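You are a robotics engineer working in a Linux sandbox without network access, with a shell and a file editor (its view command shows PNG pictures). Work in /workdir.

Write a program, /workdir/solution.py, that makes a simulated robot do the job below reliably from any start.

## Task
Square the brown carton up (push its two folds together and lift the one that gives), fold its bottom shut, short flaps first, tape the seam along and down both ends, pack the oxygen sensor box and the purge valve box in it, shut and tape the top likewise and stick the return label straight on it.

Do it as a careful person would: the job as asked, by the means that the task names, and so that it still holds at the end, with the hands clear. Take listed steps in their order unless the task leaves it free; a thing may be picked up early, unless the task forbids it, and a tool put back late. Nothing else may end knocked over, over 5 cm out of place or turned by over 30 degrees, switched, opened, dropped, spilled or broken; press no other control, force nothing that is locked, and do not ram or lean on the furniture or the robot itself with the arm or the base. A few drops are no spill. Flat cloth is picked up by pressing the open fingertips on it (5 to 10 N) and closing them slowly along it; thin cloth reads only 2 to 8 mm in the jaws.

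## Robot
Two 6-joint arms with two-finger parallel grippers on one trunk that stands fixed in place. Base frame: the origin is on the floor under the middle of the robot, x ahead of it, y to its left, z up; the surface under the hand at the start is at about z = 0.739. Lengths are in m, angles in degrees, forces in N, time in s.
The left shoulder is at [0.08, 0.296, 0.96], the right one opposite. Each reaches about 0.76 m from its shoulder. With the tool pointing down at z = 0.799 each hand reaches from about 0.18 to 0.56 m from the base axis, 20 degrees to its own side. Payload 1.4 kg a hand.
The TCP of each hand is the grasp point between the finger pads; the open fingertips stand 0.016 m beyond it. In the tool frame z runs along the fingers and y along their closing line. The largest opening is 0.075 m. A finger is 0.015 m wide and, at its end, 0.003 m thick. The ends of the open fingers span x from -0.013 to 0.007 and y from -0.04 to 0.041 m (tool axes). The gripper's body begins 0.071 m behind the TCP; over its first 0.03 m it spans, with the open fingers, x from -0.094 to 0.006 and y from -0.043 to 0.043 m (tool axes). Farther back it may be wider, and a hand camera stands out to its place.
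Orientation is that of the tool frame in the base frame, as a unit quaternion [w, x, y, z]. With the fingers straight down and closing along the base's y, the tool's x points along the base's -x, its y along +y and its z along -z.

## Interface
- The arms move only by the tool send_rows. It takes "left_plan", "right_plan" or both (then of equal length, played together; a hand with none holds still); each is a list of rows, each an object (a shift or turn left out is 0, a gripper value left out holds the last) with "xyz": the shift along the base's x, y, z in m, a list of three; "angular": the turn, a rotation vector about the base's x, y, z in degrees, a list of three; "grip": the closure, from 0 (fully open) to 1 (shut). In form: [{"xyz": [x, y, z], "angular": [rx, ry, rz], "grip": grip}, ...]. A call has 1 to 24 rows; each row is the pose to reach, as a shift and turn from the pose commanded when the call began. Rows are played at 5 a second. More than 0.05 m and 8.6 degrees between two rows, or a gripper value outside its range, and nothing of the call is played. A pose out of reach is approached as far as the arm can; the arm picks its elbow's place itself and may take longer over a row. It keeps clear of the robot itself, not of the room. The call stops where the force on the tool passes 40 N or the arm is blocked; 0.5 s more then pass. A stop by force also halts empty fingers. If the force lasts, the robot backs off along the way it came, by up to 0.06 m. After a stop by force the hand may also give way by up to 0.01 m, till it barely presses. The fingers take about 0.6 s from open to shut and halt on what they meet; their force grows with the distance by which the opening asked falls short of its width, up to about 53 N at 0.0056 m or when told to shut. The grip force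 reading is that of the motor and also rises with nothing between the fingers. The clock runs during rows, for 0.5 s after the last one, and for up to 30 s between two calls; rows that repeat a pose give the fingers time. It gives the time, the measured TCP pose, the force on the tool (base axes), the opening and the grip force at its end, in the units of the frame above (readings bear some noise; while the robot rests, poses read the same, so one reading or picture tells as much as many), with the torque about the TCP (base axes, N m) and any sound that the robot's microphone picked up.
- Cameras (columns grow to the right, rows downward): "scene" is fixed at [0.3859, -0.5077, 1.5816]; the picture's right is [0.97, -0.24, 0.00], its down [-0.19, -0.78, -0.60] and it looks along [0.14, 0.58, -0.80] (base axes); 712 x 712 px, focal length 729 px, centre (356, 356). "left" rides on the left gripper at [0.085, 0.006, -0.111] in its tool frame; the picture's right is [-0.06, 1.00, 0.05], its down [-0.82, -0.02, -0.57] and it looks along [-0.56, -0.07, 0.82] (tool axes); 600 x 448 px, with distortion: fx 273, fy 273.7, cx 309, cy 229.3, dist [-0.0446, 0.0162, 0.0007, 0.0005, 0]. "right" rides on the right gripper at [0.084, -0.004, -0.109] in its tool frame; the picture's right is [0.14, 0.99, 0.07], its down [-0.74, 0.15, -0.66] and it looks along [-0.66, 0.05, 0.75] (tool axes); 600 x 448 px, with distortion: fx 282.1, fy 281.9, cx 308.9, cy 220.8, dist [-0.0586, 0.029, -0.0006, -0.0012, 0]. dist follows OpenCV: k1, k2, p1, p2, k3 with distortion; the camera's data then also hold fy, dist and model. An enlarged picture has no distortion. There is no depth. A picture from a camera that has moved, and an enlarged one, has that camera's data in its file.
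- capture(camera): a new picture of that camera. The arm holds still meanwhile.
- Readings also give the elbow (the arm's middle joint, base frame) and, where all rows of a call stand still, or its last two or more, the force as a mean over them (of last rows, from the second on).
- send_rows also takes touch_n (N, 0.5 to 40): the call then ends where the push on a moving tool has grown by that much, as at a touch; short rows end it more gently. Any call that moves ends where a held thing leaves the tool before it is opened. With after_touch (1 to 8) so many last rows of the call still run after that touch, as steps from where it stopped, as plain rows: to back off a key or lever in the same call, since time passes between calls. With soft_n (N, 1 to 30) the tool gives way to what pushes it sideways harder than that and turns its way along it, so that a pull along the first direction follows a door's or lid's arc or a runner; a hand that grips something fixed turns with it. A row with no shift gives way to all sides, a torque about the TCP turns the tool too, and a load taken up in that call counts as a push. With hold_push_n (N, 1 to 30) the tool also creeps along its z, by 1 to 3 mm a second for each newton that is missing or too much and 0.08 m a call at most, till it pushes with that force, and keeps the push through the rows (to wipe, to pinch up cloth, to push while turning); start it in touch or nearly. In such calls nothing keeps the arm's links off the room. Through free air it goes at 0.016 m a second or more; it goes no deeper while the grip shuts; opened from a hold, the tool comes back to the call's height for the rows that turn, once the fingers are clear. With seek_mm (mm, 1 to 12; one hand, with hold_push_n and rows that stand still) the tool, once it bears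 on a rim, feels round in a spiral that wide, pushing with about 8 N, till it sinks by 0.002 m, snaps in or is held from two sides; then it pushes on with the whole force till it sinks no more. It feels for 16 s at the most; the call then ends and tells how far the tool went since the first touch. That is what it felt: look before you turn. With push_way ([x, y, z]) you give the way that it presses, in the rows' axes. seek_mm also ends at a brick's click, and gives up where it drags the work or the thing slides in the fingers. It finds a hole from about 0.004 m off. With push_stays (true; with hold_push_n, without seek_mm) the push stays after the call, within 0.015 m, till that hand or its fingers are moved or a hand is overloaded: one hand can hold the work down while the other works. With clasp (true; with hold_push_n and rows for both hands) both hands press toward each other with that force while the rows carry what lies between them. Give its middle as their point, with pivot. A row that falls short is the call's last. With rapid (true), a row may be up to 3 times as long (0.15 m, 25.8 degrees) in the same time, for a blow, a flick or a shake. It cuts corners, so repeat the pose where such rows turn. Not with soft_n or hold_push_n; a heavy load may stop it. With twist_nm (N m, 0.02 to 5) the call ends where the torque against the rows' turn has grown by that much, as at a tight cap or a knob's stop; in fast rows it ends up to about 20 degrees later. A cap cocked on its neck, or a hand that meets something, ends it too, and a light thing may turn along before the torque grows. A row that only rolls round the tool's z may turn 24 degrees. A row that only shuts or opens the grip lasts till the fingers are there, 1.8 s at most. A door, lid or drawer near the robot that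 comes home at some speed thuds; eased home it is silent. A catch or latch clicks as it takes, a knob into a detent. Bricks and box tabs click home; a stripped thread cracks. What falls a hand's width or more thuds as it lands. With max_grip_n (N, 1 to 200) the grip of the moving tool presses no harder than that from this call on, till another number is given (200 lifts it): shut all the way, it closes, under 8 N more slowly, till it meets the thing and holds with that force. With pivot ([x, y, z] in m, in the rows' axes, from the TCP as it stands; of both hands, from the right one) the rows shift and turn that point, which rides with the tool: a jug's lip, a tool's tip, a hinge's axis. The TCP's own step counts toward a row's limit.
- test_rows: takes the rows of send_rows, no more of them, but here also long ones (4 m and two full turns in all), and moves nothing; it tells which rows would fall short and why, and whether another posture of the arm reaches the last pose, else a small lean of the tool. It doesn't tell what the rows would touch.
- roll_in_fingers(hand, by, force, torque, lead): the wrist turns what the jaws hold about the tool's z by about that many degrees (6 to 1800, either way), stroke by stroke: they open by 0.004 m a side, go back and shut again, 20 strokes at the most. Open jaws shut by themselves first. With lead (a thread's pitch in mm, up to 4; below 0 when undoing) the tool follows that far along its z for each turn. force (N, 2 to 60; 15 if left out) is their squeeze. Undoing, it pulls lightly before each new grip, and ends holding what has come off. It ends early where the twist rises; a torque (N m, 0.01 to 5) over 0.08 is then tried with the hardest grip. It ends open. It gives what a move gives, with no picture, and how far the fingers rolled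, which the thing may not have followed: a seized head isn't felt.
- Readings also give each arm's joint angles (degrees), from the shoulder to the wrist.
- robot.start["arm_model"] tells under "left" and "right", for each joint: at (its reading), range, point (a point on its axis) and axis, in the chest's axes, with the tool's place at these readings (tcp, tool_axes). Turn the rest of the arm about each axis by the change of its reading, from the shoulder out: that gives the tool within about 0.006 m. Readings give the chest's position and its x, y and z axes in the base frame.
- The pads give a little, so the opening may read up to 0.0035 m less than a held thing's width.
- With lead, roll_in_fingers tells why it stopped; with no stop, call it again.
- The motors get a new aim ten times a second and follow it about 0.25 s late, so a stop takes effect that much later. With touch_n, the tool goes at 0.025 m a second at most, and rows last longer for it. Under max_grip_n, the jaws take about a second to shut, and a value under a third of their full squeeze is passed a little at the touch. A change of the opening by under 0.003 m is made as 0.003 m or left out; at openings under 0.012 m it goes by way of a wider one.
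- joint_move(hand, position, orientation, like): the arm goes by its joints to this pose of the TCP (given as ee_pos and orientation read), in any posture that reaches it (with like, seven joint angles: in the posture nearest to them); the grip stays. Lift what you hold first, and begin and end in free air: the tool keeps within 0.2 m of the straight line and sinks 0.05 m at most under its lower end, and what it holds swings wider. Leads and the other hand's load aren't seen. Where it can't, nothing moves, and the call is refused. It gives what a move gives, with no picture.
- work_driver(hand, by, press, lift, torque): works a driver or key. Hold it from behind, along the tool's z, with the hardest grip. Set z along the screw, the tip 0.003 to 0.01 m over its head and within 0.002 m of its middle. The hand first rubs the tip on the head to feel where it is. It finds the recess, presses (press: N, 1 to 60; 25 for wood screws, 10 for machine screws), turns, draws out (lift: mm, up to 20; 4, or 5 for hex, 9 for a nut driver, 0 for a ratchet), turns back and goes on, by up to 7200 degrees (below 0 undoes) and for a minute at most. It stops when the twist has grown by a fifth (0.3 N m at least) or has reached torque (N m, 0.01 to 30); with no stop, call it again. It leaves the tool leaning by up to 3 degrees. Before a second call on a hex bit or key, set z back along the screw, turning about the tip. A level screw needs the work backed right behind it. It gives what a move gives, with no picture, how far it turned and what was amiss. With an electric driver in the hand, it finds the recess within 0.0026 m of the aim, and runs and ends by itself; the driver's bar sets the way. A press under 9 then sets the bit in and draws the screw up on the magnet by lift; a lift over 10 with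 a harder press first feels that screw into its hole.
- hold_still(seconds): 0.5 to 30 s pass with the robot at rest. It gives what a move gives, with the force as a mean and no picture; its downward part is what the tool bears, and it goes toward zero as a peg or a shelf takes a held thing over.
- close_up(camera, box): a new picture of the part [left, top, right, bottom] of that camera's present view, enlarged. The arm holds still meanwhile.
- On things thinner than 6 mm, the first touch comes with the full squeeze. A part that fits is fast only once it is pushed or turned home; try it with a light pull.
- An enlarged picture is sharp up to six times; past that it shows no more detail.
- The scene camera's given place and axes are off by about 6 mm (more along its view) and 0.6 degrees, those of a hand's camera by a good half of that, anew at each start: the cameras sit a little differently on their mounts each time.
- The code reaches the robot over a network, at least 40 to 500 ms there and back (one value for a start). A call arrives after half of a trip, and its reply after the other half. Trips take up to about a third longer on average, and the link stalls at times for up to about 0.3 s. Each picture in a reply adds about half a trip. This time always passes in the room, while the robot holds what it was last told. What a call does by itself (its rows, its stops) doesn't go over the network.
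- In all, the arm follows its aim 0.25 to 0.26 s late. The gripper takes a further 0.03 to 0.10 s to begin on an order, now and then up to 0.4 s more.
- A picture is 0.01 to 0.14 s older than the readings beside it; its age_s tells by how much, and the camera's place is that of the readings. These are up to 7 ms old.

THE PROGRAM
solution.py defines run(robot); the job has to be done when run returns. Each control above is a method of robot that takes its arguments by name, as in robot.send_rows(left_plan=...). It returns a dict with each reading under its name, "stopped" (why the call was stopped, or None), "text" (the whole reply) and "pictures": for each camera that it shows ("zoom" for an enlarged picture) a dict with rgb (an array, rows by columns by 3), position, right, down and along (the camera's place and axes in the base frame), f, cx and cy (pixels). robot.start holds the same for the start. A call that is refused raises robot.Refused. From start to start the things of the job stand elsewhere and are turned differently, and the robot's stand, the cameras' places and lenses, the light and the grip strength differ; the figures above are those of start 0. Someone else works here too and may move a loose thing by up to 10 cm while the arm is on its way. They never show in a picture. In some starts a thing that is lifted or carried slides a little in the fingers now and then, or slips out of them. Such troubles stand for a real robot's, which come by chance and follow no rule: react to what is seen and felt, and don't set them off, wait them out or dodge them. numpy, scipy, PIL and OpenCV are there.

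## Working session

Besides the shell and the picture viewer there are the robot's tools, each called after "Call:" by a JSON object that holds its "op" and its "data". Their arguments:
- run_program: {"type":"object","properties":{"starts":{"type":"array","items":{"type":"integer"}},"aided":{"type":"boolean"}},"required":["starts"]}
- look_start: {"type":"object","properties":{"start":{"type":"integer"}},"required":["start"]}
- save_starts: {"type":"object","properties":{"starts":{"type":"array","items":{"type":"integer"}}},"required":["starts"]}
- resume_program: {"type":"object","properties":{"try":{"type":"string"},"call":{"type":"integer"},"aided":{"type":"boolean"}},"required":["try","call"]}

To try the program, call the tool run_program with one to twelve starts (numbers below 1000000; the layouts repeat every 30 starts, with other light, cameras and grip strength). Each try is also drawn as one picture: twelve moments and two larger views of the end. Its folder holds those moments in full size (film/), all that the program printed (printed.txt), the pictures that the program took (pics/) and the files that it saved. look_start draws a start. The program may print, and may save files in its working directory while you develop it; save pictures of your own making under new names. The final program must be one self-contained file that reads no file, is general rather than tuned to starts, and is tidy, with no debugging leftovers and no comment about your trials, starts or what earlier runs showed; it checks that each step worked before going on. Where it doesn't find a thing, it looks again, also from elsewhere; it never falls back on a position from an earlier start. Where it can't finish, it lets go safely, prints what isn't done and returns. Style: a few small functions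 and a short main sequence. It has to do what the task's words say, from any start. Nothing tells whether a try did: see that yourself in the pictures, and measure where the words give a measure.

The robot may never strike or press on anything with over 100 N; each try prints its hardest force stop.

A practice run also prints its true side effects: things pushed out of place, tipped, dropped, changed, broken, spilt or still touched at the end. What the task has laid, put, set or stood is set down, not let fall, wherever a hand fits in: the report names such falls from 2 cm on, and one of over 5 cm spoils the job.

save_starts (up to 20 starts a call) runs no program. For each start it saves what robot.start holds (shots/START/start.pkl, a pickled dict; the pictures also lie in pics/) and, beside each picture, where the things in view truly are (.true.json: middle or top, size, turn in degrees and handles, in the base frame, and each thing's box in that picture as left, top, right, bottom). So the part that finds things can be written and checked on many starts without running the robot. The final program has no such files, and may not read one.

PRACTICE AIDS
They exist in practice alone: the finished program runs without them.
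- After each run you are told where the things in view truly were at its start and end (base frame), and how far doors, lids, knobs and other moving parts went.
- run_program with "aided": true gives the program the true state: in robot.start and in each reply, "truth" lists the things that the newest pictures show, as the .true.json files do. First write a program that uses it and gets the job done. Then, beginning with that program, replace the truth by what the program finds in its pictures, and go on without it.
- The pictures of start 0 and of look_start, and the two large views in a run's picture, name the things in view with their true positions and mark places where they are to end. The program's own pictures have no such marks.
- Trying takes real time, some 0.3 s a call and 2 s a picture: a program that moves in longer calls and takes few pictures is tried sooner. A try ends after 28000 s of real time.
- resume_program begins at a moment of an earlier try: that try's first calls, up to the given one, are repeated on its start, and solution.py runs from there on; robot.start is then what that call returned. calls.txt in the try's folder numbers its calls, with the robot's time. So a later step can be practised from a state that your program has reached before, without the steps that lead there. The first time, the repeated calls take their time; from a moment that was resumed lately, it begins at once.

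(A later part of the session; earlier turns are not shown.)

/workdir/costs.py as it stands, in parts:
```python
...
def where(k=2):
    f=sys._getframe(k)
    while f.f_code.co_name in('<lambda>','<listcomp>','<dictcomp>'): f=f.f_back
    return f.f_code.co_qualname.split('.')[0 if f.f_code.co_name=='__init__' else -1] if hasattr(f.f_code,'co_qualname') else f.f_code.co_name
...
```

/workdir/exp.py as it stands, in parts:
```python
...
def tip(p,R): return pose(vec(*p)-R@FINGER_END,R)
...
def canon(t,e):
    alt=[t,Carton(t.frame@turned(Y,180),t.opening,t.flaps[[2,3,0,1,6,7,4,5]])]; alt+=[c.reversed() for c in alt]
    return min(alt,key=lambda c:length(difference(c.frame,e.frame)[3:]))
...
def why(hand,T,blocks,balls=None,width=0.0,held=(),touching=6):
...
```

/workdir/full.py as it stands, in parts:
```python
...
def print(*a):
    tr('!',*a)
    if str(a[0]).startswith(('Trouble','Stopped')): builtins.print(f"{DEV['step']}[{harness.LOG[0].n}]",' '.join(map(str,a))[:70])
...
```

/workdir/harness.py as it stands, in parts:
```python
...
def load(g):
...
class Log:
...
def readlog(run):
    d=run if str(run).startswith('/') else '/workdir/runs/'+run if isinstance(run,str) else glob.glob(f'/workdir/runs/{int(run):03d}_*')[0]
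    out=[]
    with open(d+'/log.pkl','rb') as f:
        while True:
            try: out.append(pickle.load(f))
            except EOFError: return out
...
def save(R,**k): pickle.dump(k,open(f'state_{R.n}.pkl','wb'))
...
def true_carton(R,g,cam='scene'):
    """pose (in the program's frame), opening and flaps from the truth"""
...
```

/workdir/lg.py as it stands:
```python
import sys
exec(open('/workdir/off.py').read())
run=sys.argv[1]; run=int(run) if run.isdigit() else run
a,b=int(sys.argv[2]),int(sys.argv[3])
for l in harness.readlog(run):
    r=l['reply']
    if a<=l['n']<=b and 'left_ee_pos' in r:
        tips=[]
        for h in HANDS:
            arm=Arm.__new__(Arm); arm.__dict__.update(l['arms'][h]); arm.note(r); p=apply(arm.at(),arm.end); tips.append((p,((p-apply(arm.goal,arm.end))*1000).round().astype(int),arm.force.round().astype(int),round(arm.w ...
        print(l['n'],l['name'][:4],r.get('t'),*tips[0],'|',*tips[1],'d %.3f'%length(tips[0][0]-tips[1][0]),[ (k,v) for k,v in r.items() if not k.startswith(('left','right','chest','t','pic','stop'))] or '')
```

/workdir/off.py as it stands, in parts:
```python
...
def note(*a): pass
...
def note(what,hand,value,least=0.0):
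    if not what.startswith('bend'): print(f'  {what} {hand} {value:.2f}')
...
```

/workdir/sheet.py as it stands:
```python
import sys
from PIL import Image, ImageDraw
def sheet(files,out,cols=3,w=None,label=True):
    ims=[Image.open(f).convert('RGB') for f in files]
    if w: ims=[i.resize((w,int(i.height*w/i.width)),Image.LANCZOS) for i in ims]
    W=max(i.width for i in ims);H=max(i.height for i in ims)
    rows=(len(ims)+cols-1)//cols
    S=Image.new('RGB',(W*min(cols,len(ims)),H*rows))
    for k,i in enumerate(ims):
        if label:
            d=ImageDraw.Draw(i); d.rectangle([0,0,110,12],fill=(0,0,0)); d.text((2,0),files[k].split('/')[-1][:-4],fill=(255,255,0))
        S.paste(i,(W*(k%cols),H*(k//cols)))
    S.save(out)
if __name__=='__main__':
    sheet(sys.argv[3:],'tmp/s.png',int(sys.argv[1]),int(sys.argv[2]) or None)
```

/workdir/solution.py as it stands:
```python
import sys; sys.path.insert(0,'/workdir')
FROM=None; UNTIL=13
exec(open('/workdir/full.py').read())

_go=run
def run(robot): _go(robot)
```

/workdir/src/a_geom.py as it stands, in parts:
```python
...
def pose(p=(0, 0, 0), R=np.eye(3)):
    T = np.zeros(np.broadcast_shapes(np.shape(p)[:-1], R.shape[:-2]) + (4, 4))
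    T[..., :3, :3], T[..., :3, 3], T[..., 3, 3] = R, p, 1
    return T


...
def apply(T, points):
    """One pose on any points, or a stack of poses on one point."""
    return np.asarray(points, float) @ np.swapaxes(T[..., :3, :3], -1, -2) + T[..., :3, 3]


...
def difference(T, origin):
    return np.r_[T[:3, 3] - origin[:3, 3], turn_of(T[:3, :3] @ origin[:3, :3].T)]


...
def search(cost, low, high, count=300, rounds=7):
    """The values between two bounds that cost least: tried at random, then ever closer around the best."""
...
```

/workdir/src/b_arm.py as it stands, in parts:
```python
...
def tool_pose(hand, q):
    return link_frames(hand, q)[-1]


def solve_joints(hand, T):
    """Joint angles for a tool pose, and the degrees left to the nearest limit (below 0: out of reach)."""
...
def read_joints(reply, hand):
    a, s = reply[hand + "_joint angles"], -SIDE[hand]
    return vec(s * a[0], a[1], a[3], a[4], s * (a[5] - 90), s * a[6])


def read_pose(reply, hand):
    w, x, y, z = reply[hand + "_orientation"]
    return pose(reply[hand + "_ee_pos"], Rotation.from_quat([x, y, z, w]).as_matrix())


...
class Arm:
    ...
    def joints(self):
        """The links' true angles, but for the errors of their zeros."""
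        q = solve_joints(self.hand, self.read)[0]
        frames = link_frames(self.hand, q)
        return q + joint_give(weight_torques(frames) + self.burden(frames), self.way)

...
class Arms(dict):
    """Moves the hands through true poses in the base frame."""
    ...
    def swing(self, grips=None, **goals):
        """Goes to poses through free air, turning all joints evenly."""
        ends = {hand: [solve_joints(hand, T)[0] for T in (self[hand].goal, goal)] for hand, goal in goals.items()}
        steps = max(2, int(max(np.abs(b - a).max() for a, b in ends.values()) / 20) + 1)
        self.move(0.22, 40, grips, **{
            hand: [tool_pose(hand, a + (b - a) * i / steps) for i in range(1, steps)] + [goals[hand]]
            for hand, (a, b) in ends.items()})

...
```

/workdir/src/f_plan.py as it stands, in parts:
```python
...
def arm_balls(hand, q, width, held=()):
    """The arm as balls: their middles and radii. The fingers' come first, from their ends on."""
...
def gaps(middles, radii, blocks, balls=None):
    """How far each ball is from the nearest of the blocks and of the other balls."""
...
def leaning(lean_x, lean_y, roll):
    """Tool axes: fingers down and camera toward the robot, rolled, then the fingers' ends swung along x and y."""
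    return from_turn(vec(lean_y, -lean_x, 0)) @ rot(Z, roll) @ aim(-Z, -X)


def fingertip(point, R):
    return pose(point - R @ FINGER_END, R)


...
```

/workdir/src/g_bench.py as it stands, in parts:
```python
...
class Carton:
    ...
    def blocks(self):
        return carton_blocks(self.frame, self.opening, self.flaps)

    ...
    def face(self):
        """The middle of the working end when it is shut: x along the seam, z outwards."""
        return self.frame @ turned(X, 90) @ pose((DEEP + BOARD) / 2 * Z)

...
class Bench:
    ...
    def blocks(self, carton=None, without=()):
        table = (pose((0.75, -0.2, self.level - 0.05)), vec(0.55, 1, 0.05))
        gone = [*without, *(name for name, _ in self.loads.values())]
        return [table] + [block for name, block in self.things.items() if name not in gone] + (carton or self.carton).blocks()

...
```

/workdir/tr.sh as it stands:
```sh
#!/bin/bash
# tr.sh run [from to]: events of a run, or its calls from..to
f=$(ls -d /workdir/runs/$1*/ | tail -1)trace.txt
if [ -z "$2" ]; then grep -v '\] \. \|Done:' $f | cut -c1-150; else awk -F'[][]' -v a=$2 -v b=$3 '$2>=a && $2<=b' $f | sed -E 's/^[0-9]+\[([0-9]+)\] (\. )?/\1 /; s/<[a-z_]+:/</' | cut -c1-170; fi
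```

```bash
cd /workdir && ./tr.sh 087_start2 53 76; ./tr.sh 087_start2 107 124 | grep -v go:; ./tr.sh 087_start2 155 171| grep -v go:; python3 lg.py 087_start3 72 72;  python3 - <<'E'
import harness
L=harness.readlog('087_start3')
print([ (l['reply']['left_joint angles'],l['reply']['left_elbow']) for l in L if l['n'] in(72,)])
E
```

```text
53 go:105<14 off 0 0 1, 0 0 0 op 2 fl 0 0 0 0 | -2 -1 1 F 2 -1 0 ; 0 -1 -1 F 1 -2 1 
54 go:105<14 off 0 0 1, 0 0 0 op 2 fl 0 0 0 0 | -2 -1 1 F 0 0 1 ; -1 0 1 F -10 2 0 
55 slide_carton:15<65 off 0 0 1, 0 0 0 op 2 fl 0 0 0 0 | -1 0 3 F 0 -2 1 ; -2 0 2 F -4 2 5 
56 slide_carton:16<65 off 0 0 1, 0 0 0 op 2 fl 0 0 0 0 | -1 0 3 F 2 -1 8 ; -2 1 3 F -3 1 8 
57 slide_carton:17<65 off -37 -59 1, 0 0 -39 op 2 fl 0 0 0 0 | -3 8 3 F 2 0 8 ; 25 -3 3 F 6 0 2 
58 slide_carton:18<65 off -37 -59 1, 0 0 -39 op 2 fl 0 0 0 0 | 1 2 -1 F 5 -7 -1 ; 2 2 1 F 0 0 -2 
59 go:105<127 off 37 3 1, 0 0 17 op 2 fl 0 0 0 0 | 1 0 -1 F 1 -5 0 ; 2 2 1 F 0 1 -2 
61 go:105<127 off 37 3 1, 0 0 17 op 2 fl 0 0 0 0 | 1 0 -1 F 1 -4 1 ; -4 -13 -4 F -1 -1 -2 
62 go:105<127 off 37 3 1, 0 0 17 op 2 fl 0 0 0 0 | 1 0 -1 F 1 -5 0 ; 1 -1 -2 F -2 0 -2 
63 seen 0.96 off -1 0 1, 0 0 0 op 2 fl 0 0 0 0 / 2 fl 0 0 0 0
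63 cost way<raise_walls left 12/13  spare 3  1.03
64 go:105<45 off -1 0 1, 0 0 0 op 2 fl 0 0 0 0 | 83 324 72 F -4 5 0 ; 1 0 -2 F -1 -1 -1 
65 go:105<45 off -1 0 1, 0 0 0 op 2 fl 0 0 0 0 | -11 40 -1 F 0 -4 -1 ; 1 0 -2 F -2 0 -2 
65 cost way<raise_walls right 13/24  spare -1  1.95
66 go:105<46 off -1 0 1, 0 0 0 op 2 fl 0 0 0 0 | -11 40 -1 F 0 2 1 ; 89 -118 628 F 0 0 2 
67 go:105<46 off -1 0 1, 0 0 0 op 2 fl 0 0 0 0 | -11 40 -1 F 1 1 1 ; -11 10 -2 F -3 3 -1 
68 raise_walls:47<66 off -1 1 1, 1 0 0 op 2 fl 0 0 0 0 | -11 38 6 F 1 -4 1 ; -14 10 3 F -6 5 3 
69 raise_walls:48<66 off -1 1 2, 1 0 0 op 2 fl 0 0 0 0 | -14 45 1 F 0 -2 -1 ; -13 11 3 F -4 2 2 
70 raise_walls:49<66 off -1 1 2, 1 0 0 op 2 fl 0 0 0 0 | -16 45 -3 F 0 4 12 ; -13 11 3 F -4 3 2 
71 raise_walls:50<66 off 0 9 2, 1 0 1 op 2 fl 0 0 0 0 | -15 45 -2 F 0 3 12 ; -5 -3 3 F -3 1 3 
72 raise_walls:52<66 off 1 16 1, 0 0 2 op 2 fl 0 0 0 0 | -15 45 -2 F 0 4 12 ; -2 12 9 F 6 -6 -2 
73 raise_walls:52<66 off 1 16 1, 0 0 2 op 2 fl 0 0 0 0 | -15 45 -2 F 0 4 14 ; 3 11 5 F 3 -2 -1 
73 ! clamp r 0mm 8deg
74 raise_walls:54<66 off 1 16 1, 0 0 2 op 2 fl 0 0 0 0 | -15 45 -2 F -1 3 12 ; 1 0 2 F 1 0 2 
75 raise_walls:55<66 off 1 16 1, 0 0 2 op 2 fl 0 0 0 0 | -15 45 -2 F -2 3 12 ; 0 0 2 F 0 -1 1 
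75 ! clamp r 0mm 8deg
76 raise_walls:56<66 off 1 16 1, 0 0 2 op 2 fl 0 0 0 0 | -15 45 -2 F -1 4 13 ; 1 -1 1 F -2 2 1 
107 slide_carton:15<65 off 0 0 1, 0 0 0 op 2 fl 0 0 0 0 | -3 3 3 F -3 4 4 ; 0 1 3 F 0 1 6 
108 slide_carton:16<65 off 0 0 1, 0 0 0 op 2 fl 0 0 0 0 | -2 3 3 F 2 -3 10 ; -1 1 3 F -2 0 9 
109 slide_carton:17<65 off -17 -17 1, 0 0 -12 op 2 fl 0 0 0 0 | 6 7 3 F 0 4 6 ; 31 -1 4 F 6 1 5 
110 slide_carton:18<65 off -18 -17 1, 0 0 -13 op 2 fl 0 0 0 0 | 5 4 0 F 6 -8 -2 ; 3 1 0 F 1 1 -2 
115 seen 0.94 off -1 0 1, 0 0 0 op 2 fl 0 0 0 0 / 1 fl 0 0 0 0
118 raise_walls:47<66 off -1 0 1, 0 0 0 op 2 fl 0 0 0 0 | -2 1 0 F -1 5 2 ; 2 -2 6 F -5 5 5 
119 raise_walls:48<66 off 1 0 1, 0 0 -1 op 2 fl 0 0 0 0 | -2 0 -2 F 0 -9 0 ; 2 -2 7 F -2 3 4 
120 raise_walls:49<66 off 1 0 1, 0 0 -1 op 2 fl 0 0 0 0 | -1 0 0 F 1 -3 9 ; 2 -2 7 F -3 2 5 
121 raise_walls:50<66 off 1 0 1, 0 0 -1 op 2 fl 0 0 0 0 | -1 0 -1 F 0 -2 12 ; 3 -10 2 F 3 -6 0 
122 raise_walls:52<66 off 1 0 2, 0 0 -1 op 3 fl 0 0 0 0 | -1 0 -1 F 0 -3 12 ; 4 -8 -4 F -1 -3 -2 
123 raise_walls:52<66 off 2 1 1, 0 0 0 op 2 fl 0 0 0 0 | -1 1 -1 F 1 -2 11 ; -1 13 4 F 0 -1 -2 
124 raise_walls:54<66 off 2 1 1, 0 0 0 op 2 fl 0 0 0 0 | -1 1 -1 F 2 -4 11 ; -1 1 0 F 1 -2 2 
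155 slide_carton:16<65 off 0 1 1, 0 0 0 op 2 fl 0 0 0 0 | -1 1 3 F -1 1 9 ; 0 1 3 F 1 0 11 
156 slide_carton:17<65 off -5 -1 1, 0 0 -1 op 2 fl 0 0 0 0 | 8 3 3 F 0 4 5 ; 28 -2 3 F 6 0 5 
157 slide_carton:18<65 off -5 0 1, 0 0 -1 op 2 fl 0 0 0 0 | 3 4 -8 F -3 3 -1 ; 2 2 -1 F 0 0 -4 
162 seen 0.92 off 0 2 1, 0 0 0 op 2 fl 0 0 0 0 / 1 fl 0 0 0 0
166 raise_walls:47<66 off 0 2 1, 0 0 0 op 2 fl 0 0 0 0 | -2 4 -3 F -1 6 2 ; 2 -2 6 F -2 2 3 
167 raise_walls:48<66 off 2 1 1, 0 0 0 op 2 fl 0 0 0 0 | -2 0 1 F -2 2 0 ; 2 -2 6 F -2 2 3 
168 raise_walls:49<66 off 2 1 1, 0 0 0 op 2 fl 0 0 0 0 | -3 1 -1 F 1 -6 13 ; 2 -2 6 F -1 2 2 
169 raise_walls:50<66 off 2 1 1, 0 0 0 op 2 fl 0 0 0 0 | -3 1 -2 F -1 -2 14 ; 2 -9 2 F 1 -5 -1 
170 raise_walls:52<66 off 2 1 2, 0 0 0 op 3 fl 0 0 0 0 | -3 1 -2 F 0 -3 14 ; 3 -7 -4 F 0 -4 -3 
171 raise_walls:52<66 off 8 26 57, 0 0 0 op 44 fl 0 0 0 0 | -2 2 -1 F -1 -1 12 ; 4 -8 0 F 2 -7 1 
72 send 149.4 [ 0.256 -0.093  0.776] [5 2 1] [0 4 0] 0.0 | [ 0.331 -0.299  0.945] [ 1  0 -1] [ 1 -1  0] 0.0 d 0.277 
[([76.1, 47.4, 0.0, 85.1, 39.0, 116.9, -18.8], [0.112, 0.092, 1.1388])]
```

```bash
cd /workdir && cat > tmp/t1.py <<'E'
exec(open('/workdir/off.py').read())
L=harness.readlog('087_start2')
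for l in L:
    if l['n'] in (59,61,62,64,65,66,67):
        r=l['reply']; h='left' if 'left_plan' in l['args'] else 'right'; a=l['arms'][h]
        print(l['n'],h,len(l['args'][h+'_plan']),r['t'],'told',solve_joints(h,a['told'])[0].round(),'read',read_joints(r,h).round(),(1000*difference(read_pose(r,h),a['told'])[:3]).round(),np.round(l['args'][h+'_plan'][-1]['angular']))
print(L[63]['reply']['text'][:900])
print(open('runs/087_start2/calls.txt').read().split('\n')[63][:300])
E
python3 tmp/t1.py
```

```text
59 left 11 117.1 told [-77.  35.  75.  40. -26.  52.] read [-76.  36.  74.  41. -25.  53.] [ 2.  0. -8.] [-19. -13.  35.]
61 right 24 123.0 told [ -4. -17. 121.  58.   1. -62.] read [ -5. -17. 122.  57.   2. -61.] [-2. -2. -2.] [-24.  -7. 133.]
62 right 1 123.8 told [ -3. -16. 119.  60.  -2. -67.] read [ -4. -16. 120.  59.  -2. -67.] [-1. -3. -3.] [1. 1. 7.]
64 left 24 129.9 told [-46.  53.  67.  78. -32. -12.] read [-46.  52.  68.  78. -32. -12.] [-1.  4.  5.] [11.  7. 87.]
65 left 10 132.4 told [-75.  78.  29.  66. -27.  17.] read [-75.  77.  30.  66. -27.  17.] [ 3. -1.  7.] [-12.   2. -54.]
66 right 24 138.4 told [-41.  27.  29.  30. -30. -47.] read [-41.  25.  31.  29. -31. -47.] [-4.  9. 10.] [  6. -77. -20.]
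67 right 21 143.2 told [-37.  72.  46.  86. -29. -39.] read [-37.  72.  46.  86. -29. -39.] [ 1. -3.  0.] [80. 92. -5.]
t: 129.9
left_ee_pos: [0.3728, 0.0979, 0.8557]
left_orientation: [0.004, 0.313, 0.897, 0.313]
left_wrist_force: [-4.0, 5.2, 0.0]
left_wrist_torque: [0.03, -0.08, -0.02]
left_grip_width: 0.0
left_grasp_force: 39.3
left_joint angles: [45.5, 52.3, 0.0, 67.6, 77.8, 122.4, 12.2]
left_elbow: [0.22, 0.1371, 1.1209]
right_ee_pos: [0.309, -0.3519, 0.9777]
right_orientation: [0.129, -0.521, 0.84, -0.074]
right_wrist_force: [-1.4, -1.1, -1.3]
right_wrist_torque: [-0.02, -0.07, -0.02]
right_grip_width: 0.0
right_grasp_force: 39.3
right_joint angles: [-3.7, -16.3, 0.0, 120.0, 59.4, 88.3, -67.1]
right_elbow: [0.0059, -0.2971, 1.213]
left joints allow a turn about the tool's z of: [130.0, -110.0]
chest position: [-0.0001, 0.0001, 0.9601]
chest axes: [[1.0, 0.0, 0.0], [0.0, 1.0, 0.0], [0.0, 0.0, 1.0]]
64 129.9 s send_rows
```

```bash
cd /workdir && ls runs/087_start3/film; python3 sheet.py 2 600 $(ls runs/087_start3/film/*.png | tail -1) && python3 -c "
from PIL import Image
i=Image.open('runs/087_start3/film.png'); print(i.size); w,h=i.size; i.crop((0,int(h*0.55),w,h)).save('tmp/s.png')"; cat runs/084_start0/solution.py
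```

```text
00_0s.png
01_15s.png
02_27s.png
03_51s.png
04_64s.png
05_79s.png
06_85s.png
07_97s.png
08_109s.png
09_121s.png
10_140s.png
11_153s.png
(1280, 1000)
import sys; sys.path.insert(0,'/workdir')
import harness,pickle,time; harness.load(globals())
def run(robot):
    dice=np.random.default_rng(1); S={h:read_pose(robot.start,h) for h in HANDS}; A=Arms(robot); out=[]
    def note(*a): pass
    A.swing(dict(left=1,right=1),left=tool_pose('left',vec(-15,10,90,60,0,0)),right=tool_pose('right',vec(0,10,90,60,0,0)))
    S={h:A[h].told for h in HANDS}; t0=time.time()
    while len(out)<700 and time.time()-t0<450:
        c=vec(dice.uniform(0.33,0.5),dice.uniform(-0.15,0.05),dice.uniform(0.85,1.05)); T={}
        for h in HANDS: T[h]=fingertip(c+vec(*dice.uniform(-0.08,0.08,3))+0.03*SIDE[h]*Y,leaning(dice.uniform(-10,70),dice.uniform(-20,60)*-SIDE[h],dice.uniform(-110,110)))
        q={h:solve_joints(h,T[h]) for h in HANDS}
        if min(q[h][1] for h in HANDS)<8: continue
        b={h:arm_balls(h,q[h][0],0.0) for h in HANDS}; g=gaps(*b['left'],[],b['right']).min()
        if not -0.03<g<0.05: continue
        rows={h+'_plan':[dict(xyz=d[:3].tolist(),angular=d[3:].tolist())] for h in HANDS for d in [difference(T[h],S[h])]}
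        try: r=robot.test_rows(**rows)['text']
        except robot.Refused as e: r='REF '+str(e)
        out.append((T,g,r))
    pickle.dump((S,out),open('tests.pkl','wb')); print(len(out))
```

View /workdir/tmp/s.png

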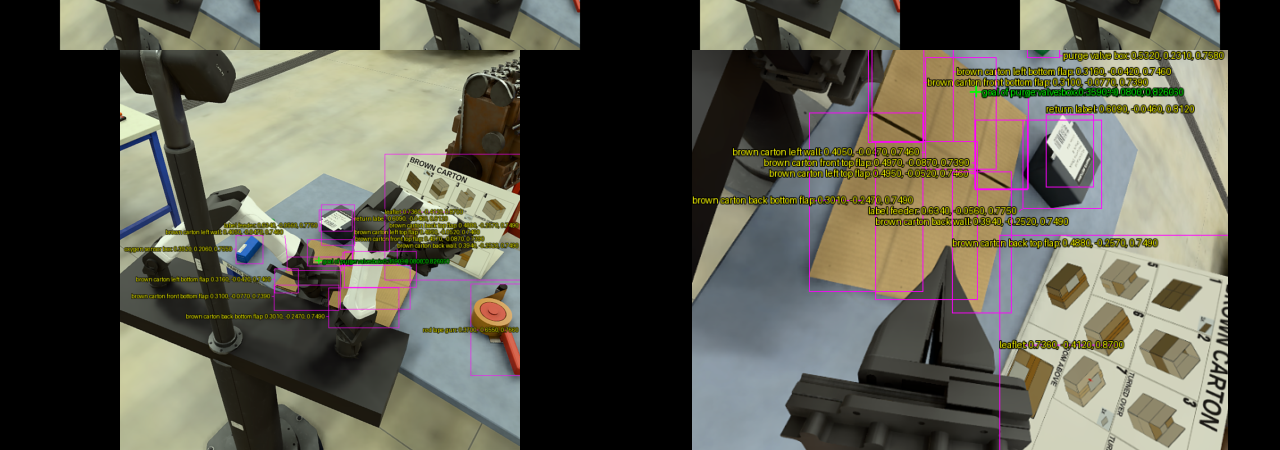

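```bash
cd /workdir && cat > solution.py <<'E'
import sys; sys.path.insert(0,'/workdir')
import harness,pickle,time; harness.load(globals())
def run(robot):
    dice=np.random.default_rng(1); A=Arms(robot); out=[]
    A.swing(dict(left=1,right=1),left=tool_pose('left',vec(-35,25,90,60,0,0)),right=tool_pose('right',vec(-50,10,90,60,0,0)))
    S=A['left'].told; t0=time.time(); h='left'
    while len(out)<900 and time.time()-t0<400:
        T=fingertip(vec(dice.uniform(0.15,0.33),dice.uniform(-0.2,0.25),dice.uniform(0.74,1.0)),leaning(dice.uniform(-10,60),dice.uniform(-50,20),dice.uniform(-150,150)))
        q,sp=solve_joints(h,T)
        if sp<6: continue
        if gaps(*arm_balls(h,q,0.0),TRUNK+[(pose((0,0,1.2)),vec(0.03,0.03,0.3))]).min()>0.05: continue
        d=difference(T,S)
        try: r=robot.test_rows(left_plan=[dict(xyz=d[:3].tolist(),angular=d[3:].tolist())])['text']
        except robot.Refused as e: r='REF '+str(e)
        out.append((T,r))
    pickle.dump((S,out),open('tests.pkl','wb')); print(len(out))
E
```

```text
(no output)
```

Call:
{"op": "run_program", "data": {"starts": [0], "aided": true}}

```text
start 0: the program ran to its end; ended at 142 s after 901 calls; force stops 0; side effects: none; picture: runs/088_start0/film.png
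truly, at the start (base frame, m): brown carton middle [0.465, -0.003, 0.741], turned -92.0 degrees; oxygen sensor box middle [0.473, 0.309, 0.757], turned 55.0 degrees; brown carton inside top [0.42, -0.001, 0.827], turned -92.0 degrees; purge valve box middle [0.351, 0.18, 0.76], turned -25.0 degrees; return label middle [0.58, 0.249, 0.814], turned -88.0 degrees; brown carton front bottom flap middle [0.371, 0.001, 0.741], turned to 0.0 degrees (shut 90.0, open 0.0); brown carton left bottom flap middle [0.376, 0.036, 0.748], turned to 0.0 degrees (shut 90.0, open 0.0); brown carton back bottom flap middle [0.364, -0.168, 0.751], turned to 0.0 degrees (shut 90.0, open 0.0); brown carton right bottom flap middle [0.366, -0.204, 0.744], turned to -0.0 degrees (shut 90.0, open 0.0); brown carton left wall middle [0.466, 0.033, 0.748], turned to 2.0 degrees (shut 90.0, open 0.0); brown carton back wall middle [0.458, -0.172, 0.751], turned to 178.0 degrees (shut 90.0, open 0.0); brown carton right wall middle [0.456, -0.208, 0.744], turned to 2.0 degrees (shut 90.0, open 0.0); brown carton left top flap middle [0.556, 0.029, 0.748], turned to 0.0 degrees (shut 90.0, open 0.0); brown carton front top flap middle [0.558, -0.006, 0.741], turned to 0.0 degrees (shut 90.0, open 0.0); brown carton back top flap middle [0.551, -0.176, 0.751], turned to 0.0 degrees (shut 90.0, open 0.0); label feeder middle [0.606, 0.25, 0.776], turned -88.0 degrees
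truly, at the end (base frame, m): brown carton middle [0.465, -0.003, 0.741], turned -92.0 degrees; oxygen sensor box middle [0.473, 0.309, 0.757], turned 55.0 degrees; brown carton inside top [0.42, -0.001, 0.827], turned -92.0 degrees; purge valve box middle [0.351, 0.18, 0.76], turned -25.0 degrees; return label middle [0.58, 0.249, 0.814], turned -88.0 degrees; brown carton left bottom flap middle [0.376, 0.036, 0.748], turned to 0.0 degrees (shut 90.0, open 0.0); brown carton front bottom flap middle [0.371, 0.001, 0.741], turned to 0.0 degrees (shut 90.0, open 0.0); brown carton left wall middle [0.466, 0.033, 0.748], turned to 2.0 degrees (shut 90.0, open 0.0); brown carton left top flap middle [0.556, 0.029, 0.748], turned to 0.0 degrees (shut 90.0, open 0.0); brown carton front top flap middle [0.558, -0.006, 0.741], turned to 0.0 degrees (shut 90.0, open 0.0); brown carton back bottom flap middle [0.364, -0.168, 0.751], turned to 0.0 degrees (shut 90.0, open 0.0); label feeder middle [0.606, 0.25, 0.776], turned -88.0 degrees; brown carton back wall middle [0.458, -0.172, 0.751], turned to 178.0 degrees (shut 90.0, open 0.0); brown carton right bottom flap middle [0.366, -0.204, 0.744], turned to -0.0 degrees (shut 90.0, open 0.0); brown carton right wall middle [0.456, -0.208, 0.744], turned to 2.0 degrees (shut 90.0, open 0.0); brown carton back top flap middle [0.551, -0.176, 0.751], turned to 0.0 degrees (shut 90.0, open 0.0)
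truly, parts that move: brown carton front bottom flap turns from 90 (shut) to 0 (open) degrees: 0 at the start, 0 to 0 on the way, 0 at the end; brown carton left bottom flap turns from 90 (shut) to 0 (open) degrees: 0 at the start, 0 to 0 on the way, 0 at the end; brown carton back bottom flap turns from 90 (shut) to 0 (open) degrees: 0 at the start, 0 to 0 on the way, 0 at the end; brown carton right bottom flap turns from 90 (shut) to 0 (open) degrees: -0 at the start, -0 to -0 on the way, -0 at the end; brown carton left wall turns from 90 (shut) to 0 (open) degrees: 2 at the start, 2 to 2 on the way, 2 at the end; brown carton back wall turns from 90 (shut) to 0 (open) degrees: 178 at the start, 178 to 178 on the way, 178 at the end; brown carton right wall turns from 90 (shut) to 0 (open) degrees: 2 at the start, 2 to 2 on the way, 2 at the end; brown carton left top flap turns from 90 (shut) to 0 (open) degrees: 0 at the start, 0 to 0 on the way, 0 at the end
900
```

```bash
cd /workdir && cat > tmp/t1.py <<'E'
exec(open('/workdir/off.py').read())
S,out=pickle.load(open('runs/088_start0/tests.pkl','rb'))
T=np.array([o[0] for o in out]); y=np.array(["robot's body" in o[1] for o in out]); print(y.mean(), [o[1][:200] for o in out[:2]])
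m,r=arm_balls('left',solve_joints('left',T)[0],0.0)
def G(x): return gaps(m,r,[(pose((0,0,(x[1]+x[2])/2)),vec(x[0],0.42,(x[2]-x[1])/2)),(pose((0,0,0.45)),vec(x[3],x[3],0.45)),(pose((0,0,1.2)),vec(x[4],x[4],0.3))]).min(-1)
def cost(X): return np.array([np.logaddexp(0,G(x)/0.004*np.where(y,1,-1)).clip(0,3).sum() for x in X])
x=search(cost,(0.1,0.8,0.9,0.03,0.01),(0.22,0.95,1.0,0.15,0.08),50,8); print(x,cost([x]))
for x in (x,(0.15,0.84,0.92,0.08,0)):
  g=G(x); print([(a,int(((g>=a/1000)&(g<a/1000+0.01)).sum()),round(y[(g>=a/1000)&(g<a/1000+0.01)].mean(),2)) for a in range(-30,50,10)])
a=[l for l in harness.readlog('087_start3') if l['n']==72][0]['arms']['left']
for k in ('told','goal'): print(why('left',a[k],[(pose(),vec(0,0,0))]))
E
python3 tmp/t1.py 2>&1 | sed 's/np.float64//g'
```

```text
0.34444444444444444 ['every row is in reach', 'every row is in reach']
[0.186 0.95  0.904 0.12  0.01 ] [395.332]
[(-30, 50, (0.84)), (-20, 68, (0.62)), (-10, 100, (0.53)), (0, 165, (0.28)), (10, 142, (0.11)), (20, 102, (0.03)), (30, 61, (0.08)), (40, 48, (0.06))]
[(-30, 75, (0.45)), (-20, 72, (0.43)), (-10, 83, (0.19)), (0, 66, (0.15)), (10, 76, (0.07)), (20, 79, (0.01)), (30, 67, (0.06)), (40, 84, (0.01))]
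[-77  48  85  39 -28  18] spare 47 wrist-trunk -11
[-77  48  87  36 -29  19] spare 50 wrist-trunk -15
```

```bash
cd /workdir && ./tr.sh 087_start5 92 117 | cut -c1-130; ./tr.sh 087_start2 200 249 | grep -v "^2[0-3][13579] bend"| cut -c1-150
```

```text
92 go:105<127 off -20 22 0, 0 0 -1 op 73 fl 0 1 1 0 | 0 0 -2 F 1 -2 0 ; -1 0 -1 F 0 -1 0 
93 seen 0.54 off 3 0 0, 0 0 -1 op 73 fl 0 1 1 0 / 76 fl 0 0 0 0
93 ! Done: standing it on its end
93 STEP folding the bottom's short flaps
94 fold_short_flaps:97 off 3 0 0, 0 0 -1 op 73 fl 0 1 1 0 | 0 0 -2 F 0 -2 0 ; -1 -1 -1 F 2 -2 1 
94 cost Fold right 1.06
95 go:105<31 off 3 0 0, 0 0 -1 op 73 fl 0 1 1 0 | -1 -1 0 F 2 -1 2 ; -1 -1 -1 F 2 -1 1 
96 approach:32<78 off 3 0 0, 0 0 -1 op 73 fl 0 1 1 0 | 1 -1 0 F -2 2 0 ; -1 -1 -1 F 1 0 2 
97 go:105<79 off 3 0 0, 0 0 -1 op 73 fl 0 1 1 0 | 1 -1 0 F -1 1 0 ; 0 0 2 F -5 -1 -3 
98 fold_braced:80<101 off 3 0 0, 0 0 -1 op 73 fl 0 1 1 0 | 1 -1 0 F 0 1 1 ; 0 -1 2 F 3 0 2 
99 fold_braced:81<101 off 3 0 0, 0 0 0 op 76 fl 0 0 1 0 | 1 -1 0 F 0 1 1 ; 0 -1 2 F 3 0 1 
100 fold_braced:82<101 off -11 4 0, 0 0 4 op 87 fl 0 29 1 0 | 1 -1 0 F 0 0 1 ; -5 6 2 F 1 1 4 
101 fold_braced:83<101 off -10 4 0, 0 0 4 op 87 fl 0 29 1 4 | -2 3 -5 F -2 3 -1 ; -4 6 2 F 2 0 2 
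102 bend:49<84 off -10 2 0, 0 0 4 op 86 fl 0 30 0 9 | -3 2 -3 F -4 4 -2 ; -4 6 2 F 1 0 2 
103 bend:49<84 off -10 1 0, 0 0 4 op 86 fl 0 30 0 13 | 0 1 1 F -2 4 0 ; -4 5 2 F 2 -1 2 
104 bend:49<84 off -10 1 0, 0 0 4 op 86 fl 0 30 0 22 | 2 -2 4 F -3 5 -1 ; -4 6 2 F 2 -2 1 
105 bend:49<84 off -10 1 0, 0 0 4 op 86 fl 0 30 0 28 | 2 -3 5 F -4 5 0 ; -4 6 2 F 1 -2 2 
106 bend:49<84 off -10 1 0, 0 0 4 op 86 fl 0 30 0 35 | 2 -2 6 F -2 3 3 ; -4 7 2 F 3 0 1 
107 bend:49<84 off -10 1 0, 0 0 4 op 86 fl -1 30 0 43 | 3 -3 9 F -2 3 6 ; -4 7 2 F 2 0 3 
108 bend:49<84 off -10 1 0, 0 0 4 op 86 fl -2 30 0 52 | 7 -8 14 F 0 2 5 ; -4 8 2 F 2 2 5 
109 bend:49<84 off -10 0 0, 0 0 4 op 86 fl -2 30 0 52 | 9 -11 17 F 3 -1 5 ; -4 8 2 F 1 1 5 
110 bend:49<84 off -10 0 0, 0 0 4 op 86 fl -2 30 0 52 | 10 -13 19 F 1 -2 5 ; -4 8 2 F 1 1 4 
111 bend:49<84 off -10 1 0, 0 0 4 op 86 fl -2 30 0 57 | 12 -14 26 F -1 0 7 ; -4 8 2 F 2 3 6 
112 bend:49<84 off -10 0 0, 0 0 4 op 86 fl -2 30 0 58 | 14 -16 29 F -1 -1 6 ; -4 8 2 F 2 2 6 
113 bend:49<84 off -10 1 0, 0 0 4 op 86 fl -3 30 0 64 | 16 -18 34 F 0 0 7 ; -4 8 2 F 1 3 6 
114 bend:49<84 off -10 1 0, 0 0 4 op 86 fl -3 30 0 66 | 17 -20 37 F 1 0 9 ; -4 8 2 F 2 1 6 
115 bend:49<84 off -10 1 0, 0 0 4 op 86 fl -4 30 0 70 | 20 -23 43 F 0 -2 10 ; -4 6 2 F -2 -1 3 
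116 bend:49<84 off -10 1 0, 0 0 4 op 87 fl -4 30 0 71 | 22 -26 46 F 2 -2 10 ; -4 6 2 F -2 -2 2 
117 bend:49<84 off -8 2 0, 0 0 4 op 88 fl -2 30 0 83 | 19 -21 38 F -1 -1 11 ; -3 6 2 F -3 -4 0 
117 ! Trouble: a flap did not fold
200 fold_braced:82<101 off -6 11 0, 0 0 0 op 91 fl 0 31 1 0 | 0 1 1 F 0 1 2 ; -4 5 2 F 2 3 6 
201 fold_braced:83<101 off -6 11 0, 0 0 0 op 91 fl 0 31 1 3 | -2 4 -4 F -2 3 -3 ; -4 5 2 F 3 2 2 
202 bend:49<84 off -5 10 0, 0 0 0 op 91 fl 0 31 1 8 | -2 4 -3 F -3 4 -1 ; -4 5 2 F 0 0 2 
204 bend:49<84 off -5 10 0, 0 0 0 op 91 fl 0 31 1 22 | 1 -1 2 F -4 7 0 ; -4 6 2 F 5 0 4 
206 bend:49<84 off -5 10 0, 0 0 0 op 91 fl 0 31 1 36 | 3 -1 5 F -3 5 2 ; -4 8 2 F 3 1 4 
208 bend:49<84 off -5 9 0, 0 0 0 op 91 fl 0 31 1 53 | 7 -6 13 F 0 1 5 ; -5 7 2 F 1 3 5 
210 bend:49<84 off -5 9 0, 0 0 0 op 91 fl 0 31 1 54 | 12 -11 19 F 4 -2 4 ; -5 8 2 F 0 1 6 
212 bend:49<84 off -5 9 0, 0 0 0 op 91 fl 0 31 1 74 | 13 -13 22 F 2 -2 6 ; -5 8 2 F -1 1 4 
214 bend:49<84 off -5 9 0, 0 0 0 op 91 fl 0 31 1 104 | 2 -6 1 F -1 0 4 ; -5 7 2 F -2 1 3 
216 bend:49<84 off -5 9 0, 0 0 0 op 91 fl 0 31 1 100 | -4 1 -10 F -2 1 4 ; -5 7 2 F -3 -1 3 
218 fold_braced:85<101 off -5 9 0, 0 0 0 op 91 fl 0 31 1 97 | -6 4 -14 F -2 1 4 ; -4 6 2 F -3 -1 0 
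219 fold_braced:86<101 off -5 9 0, 0 0 0 op 91 fl 0 17 1 97 | -6 4 -14 F -2 2 4 ; -2 3 3 F -1 0 -1 
220 fold_braced:87<101 off -5 9 0, 0 0 0 op 91 fl 0 16 1 97 | -6 4 -14 F -1 0 3 ; 0 0 -1 F -3 -1 -3 
221 go:105<31 off -5 9 0, 0 0 0 op 91 fl 0 16 1 97 | -6 4 -14 F -1 0 3 ; 4 0 -2 F 6 0 3 
222 approach:32<89 off -5 9 0, 0 0 0 op 91 fl 0 16 1 97 | -6 4 -14 F -1 0 3 ; -2 -1 9 F 4 0 1 
223 fold_braced:90<101 off -5 9 0, 0 0 0 op 91 fl 0 16 1 97 | -6 4 -14 F -2 0 3 ; -1 0 0 F 6 0 3 
224 bend:49<91 off -8 13 4, -2 -1 0 op 91 fl 0 21 1 97 | -6 2 -14 F -1 2 3 ; -13 14 0 F 2 -1 0 
226 bend:49<91 off -5 9 0, 0 0 0 op 91 fl 0 17 1 96 | -6 1 -15 F 2 -2 3 ; -17 15 -3 F -3 0 -2 
228 bend:49<91 off -8 13 4, -2 -1 0 op 91 fl 0 19 1 96 | -6 1 -14 F 2 -3 4 ; -13 12 -4 F 3 -2 0 
230 bend:49<91 off -22 33 0, 0 0 0 op 88 fl 0 17 1 100 | -9 6 -20 F -2 1 2 ; -12 7 -9 F 7 0 2 
232 bend:49<91 off -32 48 0, 0 0 1 op 88 fl 0 17 1 104 | -14 13 -29 F -2 2 2 ; -9 2 -9 F -2 -1 1 
234 fold_short_flaps:102 off -37 57 0, 0 0 1 op 88 fl 0 16 1 86 | -10 11 -22 F -2 1 1 ; -7 0 -11 F 0 -1 1 
236 bend:49<103 off -40 62 0, 0 0 1 op 88 fl 0 16 1 60 | -13 14 -29 F -2 2 -1 ; -6 -2 -16 F 4 1 0 
238 bend:49<103 off -40 62 0, 0 0 1 op 88 fl 0 18 1 60 | -16 18 -30 F -4 2 -1 ; -2 -7 -12 F 4 1 2 
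240 bend:49<103 off -40 62 0, 0 0 1 op 88 fl 0 27 1 60 | -17 21 -24 F -3 3 0 ; 6 -7 1 F 4 1 4 
241 bend:49<103 off -50 78 0, 0 0 0 op 87 fl 0 20 1 60 | -15 21 -23 F -1 2 -1 ; 8 -9 0 F 4 0 2 
242 bend:49<103 off -55 86 0, 0 0 -1 op 87 fl 0 16 1 60 | -17 24 -21 F -3 3 -2 ; 5 -15 -6 F 3 1 1 
243 bend:49<103 off -56 87 0, 0 0 -1 op 87 fl 0 16 1 60 | -17 25 -17 F -4 4 -2 ; 8 -17 -4 F 6 1 1 
244 bend:49<103 off -57 88 0, 0 0 -1 op 87 fl 0 14 1 60 | -16 24 -9 F 2 -1 1 ; 11 -20 -2 F 4 0 1 
245 bend:49<103 off -59 91 0, 0 0 -1 op 87 fl 0 14 1 60 | -18 26 -11 F -3 5 0 ; 10 -21 -3 F 4 0 1 
246 ! [246] left hand out of reach, approached as far as the arm can row 1 (row 1: the arm would meet the other arm; short by 0.004 m and 4.0 degrees)
246 bend:49<103 off -59 92 0, 0 0 -1 op 87 fl 0 12 1 60 | -15 22 -5 F -2 3 0 ; 14 -22 3 F 4 0 0 
246 ! Trouble: out of reach
247 let_go:24 off -59 92 0, 0 0 -1 op 87 fl 0 12 1 60 | 0 0 -1 F -3 5 -1 ; 0 0 0 F 4 0 0 
248 let_go:31 off -59 92 0, 0 0 -1 op 87 fl 0 12 1 60 | 0 0 -2 F -4 3 0 ; 0 0 0 F 3 -1 1 
249 ! [249] left hand out of reach, approached as far as the arm can row 2 (row 2: the arm would meet the other arm; short by 0.03 m and 3.0 degrees)
249 let_go:32 off -60 93 0, 0 0 -1 op 87 fl 0 10 1 60 | 0 1 -36 F 0 1 -1 ; 0 0 0 F 3 0 1 
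249 ! Stopped: out of reach. Not done: folding the bottom's short flaps, shutting and taping the bottom, turning the carton over, packing the purge va
```

```bash
cd /workdir && cat > wy.py <<'E'
"""wy.py run a b [hands]: tips in the true carton's face frame, joints and nearest gaps"""
exec(open('/workdir/off.py').read())
L=harness.readlog(sys.argv[1]); R=types.SimpleNamespace(truth={}); import glob
st=sorted((pickle.load(open(f,'rb')) for f in glob.glob(f'/workdir/runs/{sys.argv[1]}/step_*.pkl')),key=lambda s:s[0])
for l in L:
    harness.Log.note(R,l['reply']); R.mem=l['mem']
    if int(sys.argv[2])<=l['n']<=int(sys.argv[3]) and 'left_ee_pos' in l['reply']:
        e=Carton(**[s for s in st if s[0]<l['n']][-1][1]['carton'])
        c=canon(Carton(*harness.true_carton(R,globals(),None)),e); A={}
        for h in HANDS: A[h]=Arm.__new__(Arm); A[h].__dict__.update(l['arms'][h]); A[h].note(l['reply'])
        table=[(pose((0.75,-0.2,R.mem['C'][2,3]-0.05)),vec(0.55,1,0.05))]
        print(l['n'],*[f"{(1000*apply(inv(c.face()),A[h].tip())).round().astype(int)} z{(A[h].at()[:3,2]@c.face()[:3,:3]).round(2)} {why(h,A[h].at(),table+c.blocks(),arm_balls(OTHER[h],A[OTHER[h]].joints(),A[OTHER[h]].width),A[h].width,A[h].held)} |" for h in HANDS if len(sys.argv)<5 or h[0] in sys.argv[4]])
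E
python3 wy.py 087_start5 101 117 l; python3 wy.py 087_start2 221 228;  ./tr.sh 087_start5 72 90 | cut -c1-130
```

```text
101 [-122   14   56] z[ 0.79 -0.02 -0.62] [-41 -12 126  14   9  12] spare 49  |
102 [-116   15   63] z[ 0.79 -0.02 -0.61] [-42 -10 124  15   8  11] spare 51  |
103 [-109   18   65] z[ 0.8  -0.02 -0.6 ] [-42  -9 123  14   8  11] spare 52  |
104 [-97  16  64] z[ 0.81 -0.02 -0.59] [-42  -7 122  11   8  11] spare 53  |
105 [-89  15  60] z[ 0.81 -0.03 -0.59] [-42  -5 121  10   8  11] spare 54  |
106 [-80  15  55] z[ 0.81 -0.02 -0.58] [-43  -3 121   8   7  10] spare 54  |
107 [-73  14  49] z[ 0.82 -0.02 -0.58] [-43  -1 121   6   7  10] spare 54  |
108 [-65  14  40] z[ 0.83 -0.02 -0.55] [-43   0 123   1   7  10] spare 52  |
109 [-65  13  40] z[ 0.84 -0.02 -0.55] [-43   0 124   0   7  10] spare 51  |
110 [-67  13  39] z[ 0.84 -0.02 -0.54] [-43  -1 125  -2   7  10] spare 50  |
111 [-68  14  32] z[ 0.86 -0.03 -0.52] [-43  -1 128  -6   8  11] spare 47  |
112 [-68  14  30] z[ 0.86 -0.03 -0.51] [-43  -1 129  -7   8  10] spare 46  |
113 [-70  14  22] z[ 0.87 -0.03 -0.49] [-43  -1 131 -11   8  10] spare 44  |
114 [-69  14  20] z[ 0.87 -0.02 -0.48] [-43   0 132 -13   8  10] spare 43  |
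115 [-72  14  15] z[ 0.88 -0.02 -0.47] [-43   0 135 -16   8  10] spare 40  |
116 [-72  14  14] z[ 0.89 -0.02 -0.46] [-43   0 136 -18   8  10] spare 39  |
117 [-83  10   1] z[ 0.88 -0.   -0.48] [-43  -1 138 -18   8  11] spare 37  |
221 [-81  -1  -1] z[ 0.77  0.07 -0.64] [-44   8 122   0   5   7] spare 53  | [171   2  99] z[-0.32  0.45 -0.83] [  2  35  50  81 -31 -84] spare 7  |
222 [-81  -1  -1] z[ 0.77  0.07 -0.64] [-44   8 122   0   5   7] spare 53  | [163  -4  70] z[-0.35  0.41 -0.84] [  3  34  57  79 -31 -85] spare 9  |
223 [-81  -1  -1] z[ 0.77  0.07 -0.64] [-44   8 122   0   5   7] spare 53  | [123  -2  60] z[-0.39  0.37 -0.84] [  7  31  64  75 -31 -82] spare 13  |
224 [-73  -1  -2] z[ 0.74  0.07 -0.66] [-44   8 122   0   4   7] spare 53  | [111  -4  52] z[-0.48  0.35 -0.81] [  8  31  65  76 -34 -81] spare 12  |
225 [-80  -1  -1] z[ 0.77  0.07 -0.64] [-44   8 122   0   5   7] spare 53  | [111  -4  59] z[-0.45  0.34 -0.82] [  7  33  62  79 -34 -83] spare 9  |
226 [-80  -1  -2] z[ 0.77  0.07 -0.64] [-44   8 122   0   5   7] spare 53  | [114  -4  57] z[-0.45  0.33 -0.83] [  7  34  60  80 -34 -83] spare 8  |
227 [-81  -1  -1] z[ 0.77  0.07 -0.64] [-44   8 122   0   5   7] spare 53  | [114  -1  58] z[-0.46  0.33 -0.82] [  7  35  58  81 -34 -84] spare 7  |
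228 [-75  -1  -2] z[ 0.74  0.07 -0.66] [-44   8 122   0   4   7] spare 53  | [115  -1  46] z[-0.5   0.32 -0.81] [  8  35  60  80 -34 -84] spare 8  |
72 raise_walls:52<66 off 4 28 58, 0 0 0 op 46 fl 0 0 0 0 | -3 2 -3 F 0 0 12 ; 0 -3 1 F 3 -4 1 
73 raise_walls:54<66 off 12 153 57, 0 0 0 op 135 fl 0 0 0 0 | -5 2 -5 F -2 0 16 ; 0 -2 10 F 0 -1 2 
74 raise_walls:55<66 off 12 157 57, 0 0 0 op 135 fl 0 0 0 0 | -5 2 -5 F -3 0 14 ; 0 2 10 F 0 -1 3 
75 raise_walls:56<66 off 9 101 82, 0 0 0 op 92 fl 0 0 0 0 | -5 2 -5 F -1 0 14 ; 2 1 2 F -5 3 0 
76 raise_walls:58<66 off 4 16 1, 0 0 0 op 92 fl 0 0 0 0 | -4 5 -7 F -1 2 -1 ; 3 0 2 F -3 1 0 
77 raise_walls:59<66 off 4 16 1, 0 0 0 op 92 fl 0 0 0 0 | -1 -1 0 F 0 1 0 ; 3 0 2 F -3 2 0 
78 go:105<127 off 4 16 1, 0 0 0 op 92 fl 0 0 0 0 | -1 1 1 F 3 -3 2 ; 3 0 2 F -4 1 0 
80 go:105<127 off 4 16 1, 0 0 0 op 92 fl 0 0 0 0 | 0 1 0 F 2 -2 2 ; 0 -1 -1 F 3 -3 0 
81 seen 0.85 off 1 0 1, 0 0 0 op 92 fl 0 0 0 0 / 92 fl 0 0 0 0
81 ! Done: squaring the carton up
81 STEP standing it on its end
82 go:105<78 off 1 0 1, 0 0 0 op 92 fl 0 0 0 0 | 24 -46 51 F 1 0 2 ; 0 -1 -1 F 2 -2 1 
83 go:105<78 off 1 0 1, 0 0 0 op 92 fl 0 0 0 0 | 0 -1 0 F 2 -1 1 ; 0 -1 -1 F 2 -2 1 
84 stand_on_end:79 off -1 1 4, 0 2 0 op 92 fl 0 0 -1 0 | -2 2 -8 F 0 0 -3 ; 0 -1 -1 F 2 -1 0 
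85 stand_on_end:80 off -17 2 24, 1 13 0 op 91 fl 0 0 -5 0 | 0 1 -1 F 0 0 -2 ; 0 -1 -1 F 2 -2 1 
86 stand_on_end:81 off -134 -33 92, -13 56 36 op 77 fl 0 4 -2 0 | -3 9 -10 F -2 7 -6 ; 1 -1 -1 F 3 -2 0 
87 stand_on_end:82 off -71 3 51, 24 -86 30 op 107 fl 1 0 1 0 | -4 0 5 F -5 3 -1 ; 1 -1 -1 F 3 -2 0 
88 stand_on_end:83 off -72 1 49, 24 -88 30 op 107 fl 1 0 1 0 | -3 -1 7 F -2 1 0 ; 1 -1 -1 F 3 -2 1 
89 stand_on_end:84 off -72 1 49, 24 -88 30 op 107 fl 1 0 1 0 | -1 1 2 F 6 -4 4 ; 1 -1 -1 F 3 -2 1 
90 go:105<127 off -20 22 0, 0 0 -1 op 73 fl 0 1 1 0 | 0 0 -2 F 0 0 -1 ; 1 -1 -1 F 2 -2 1 
```

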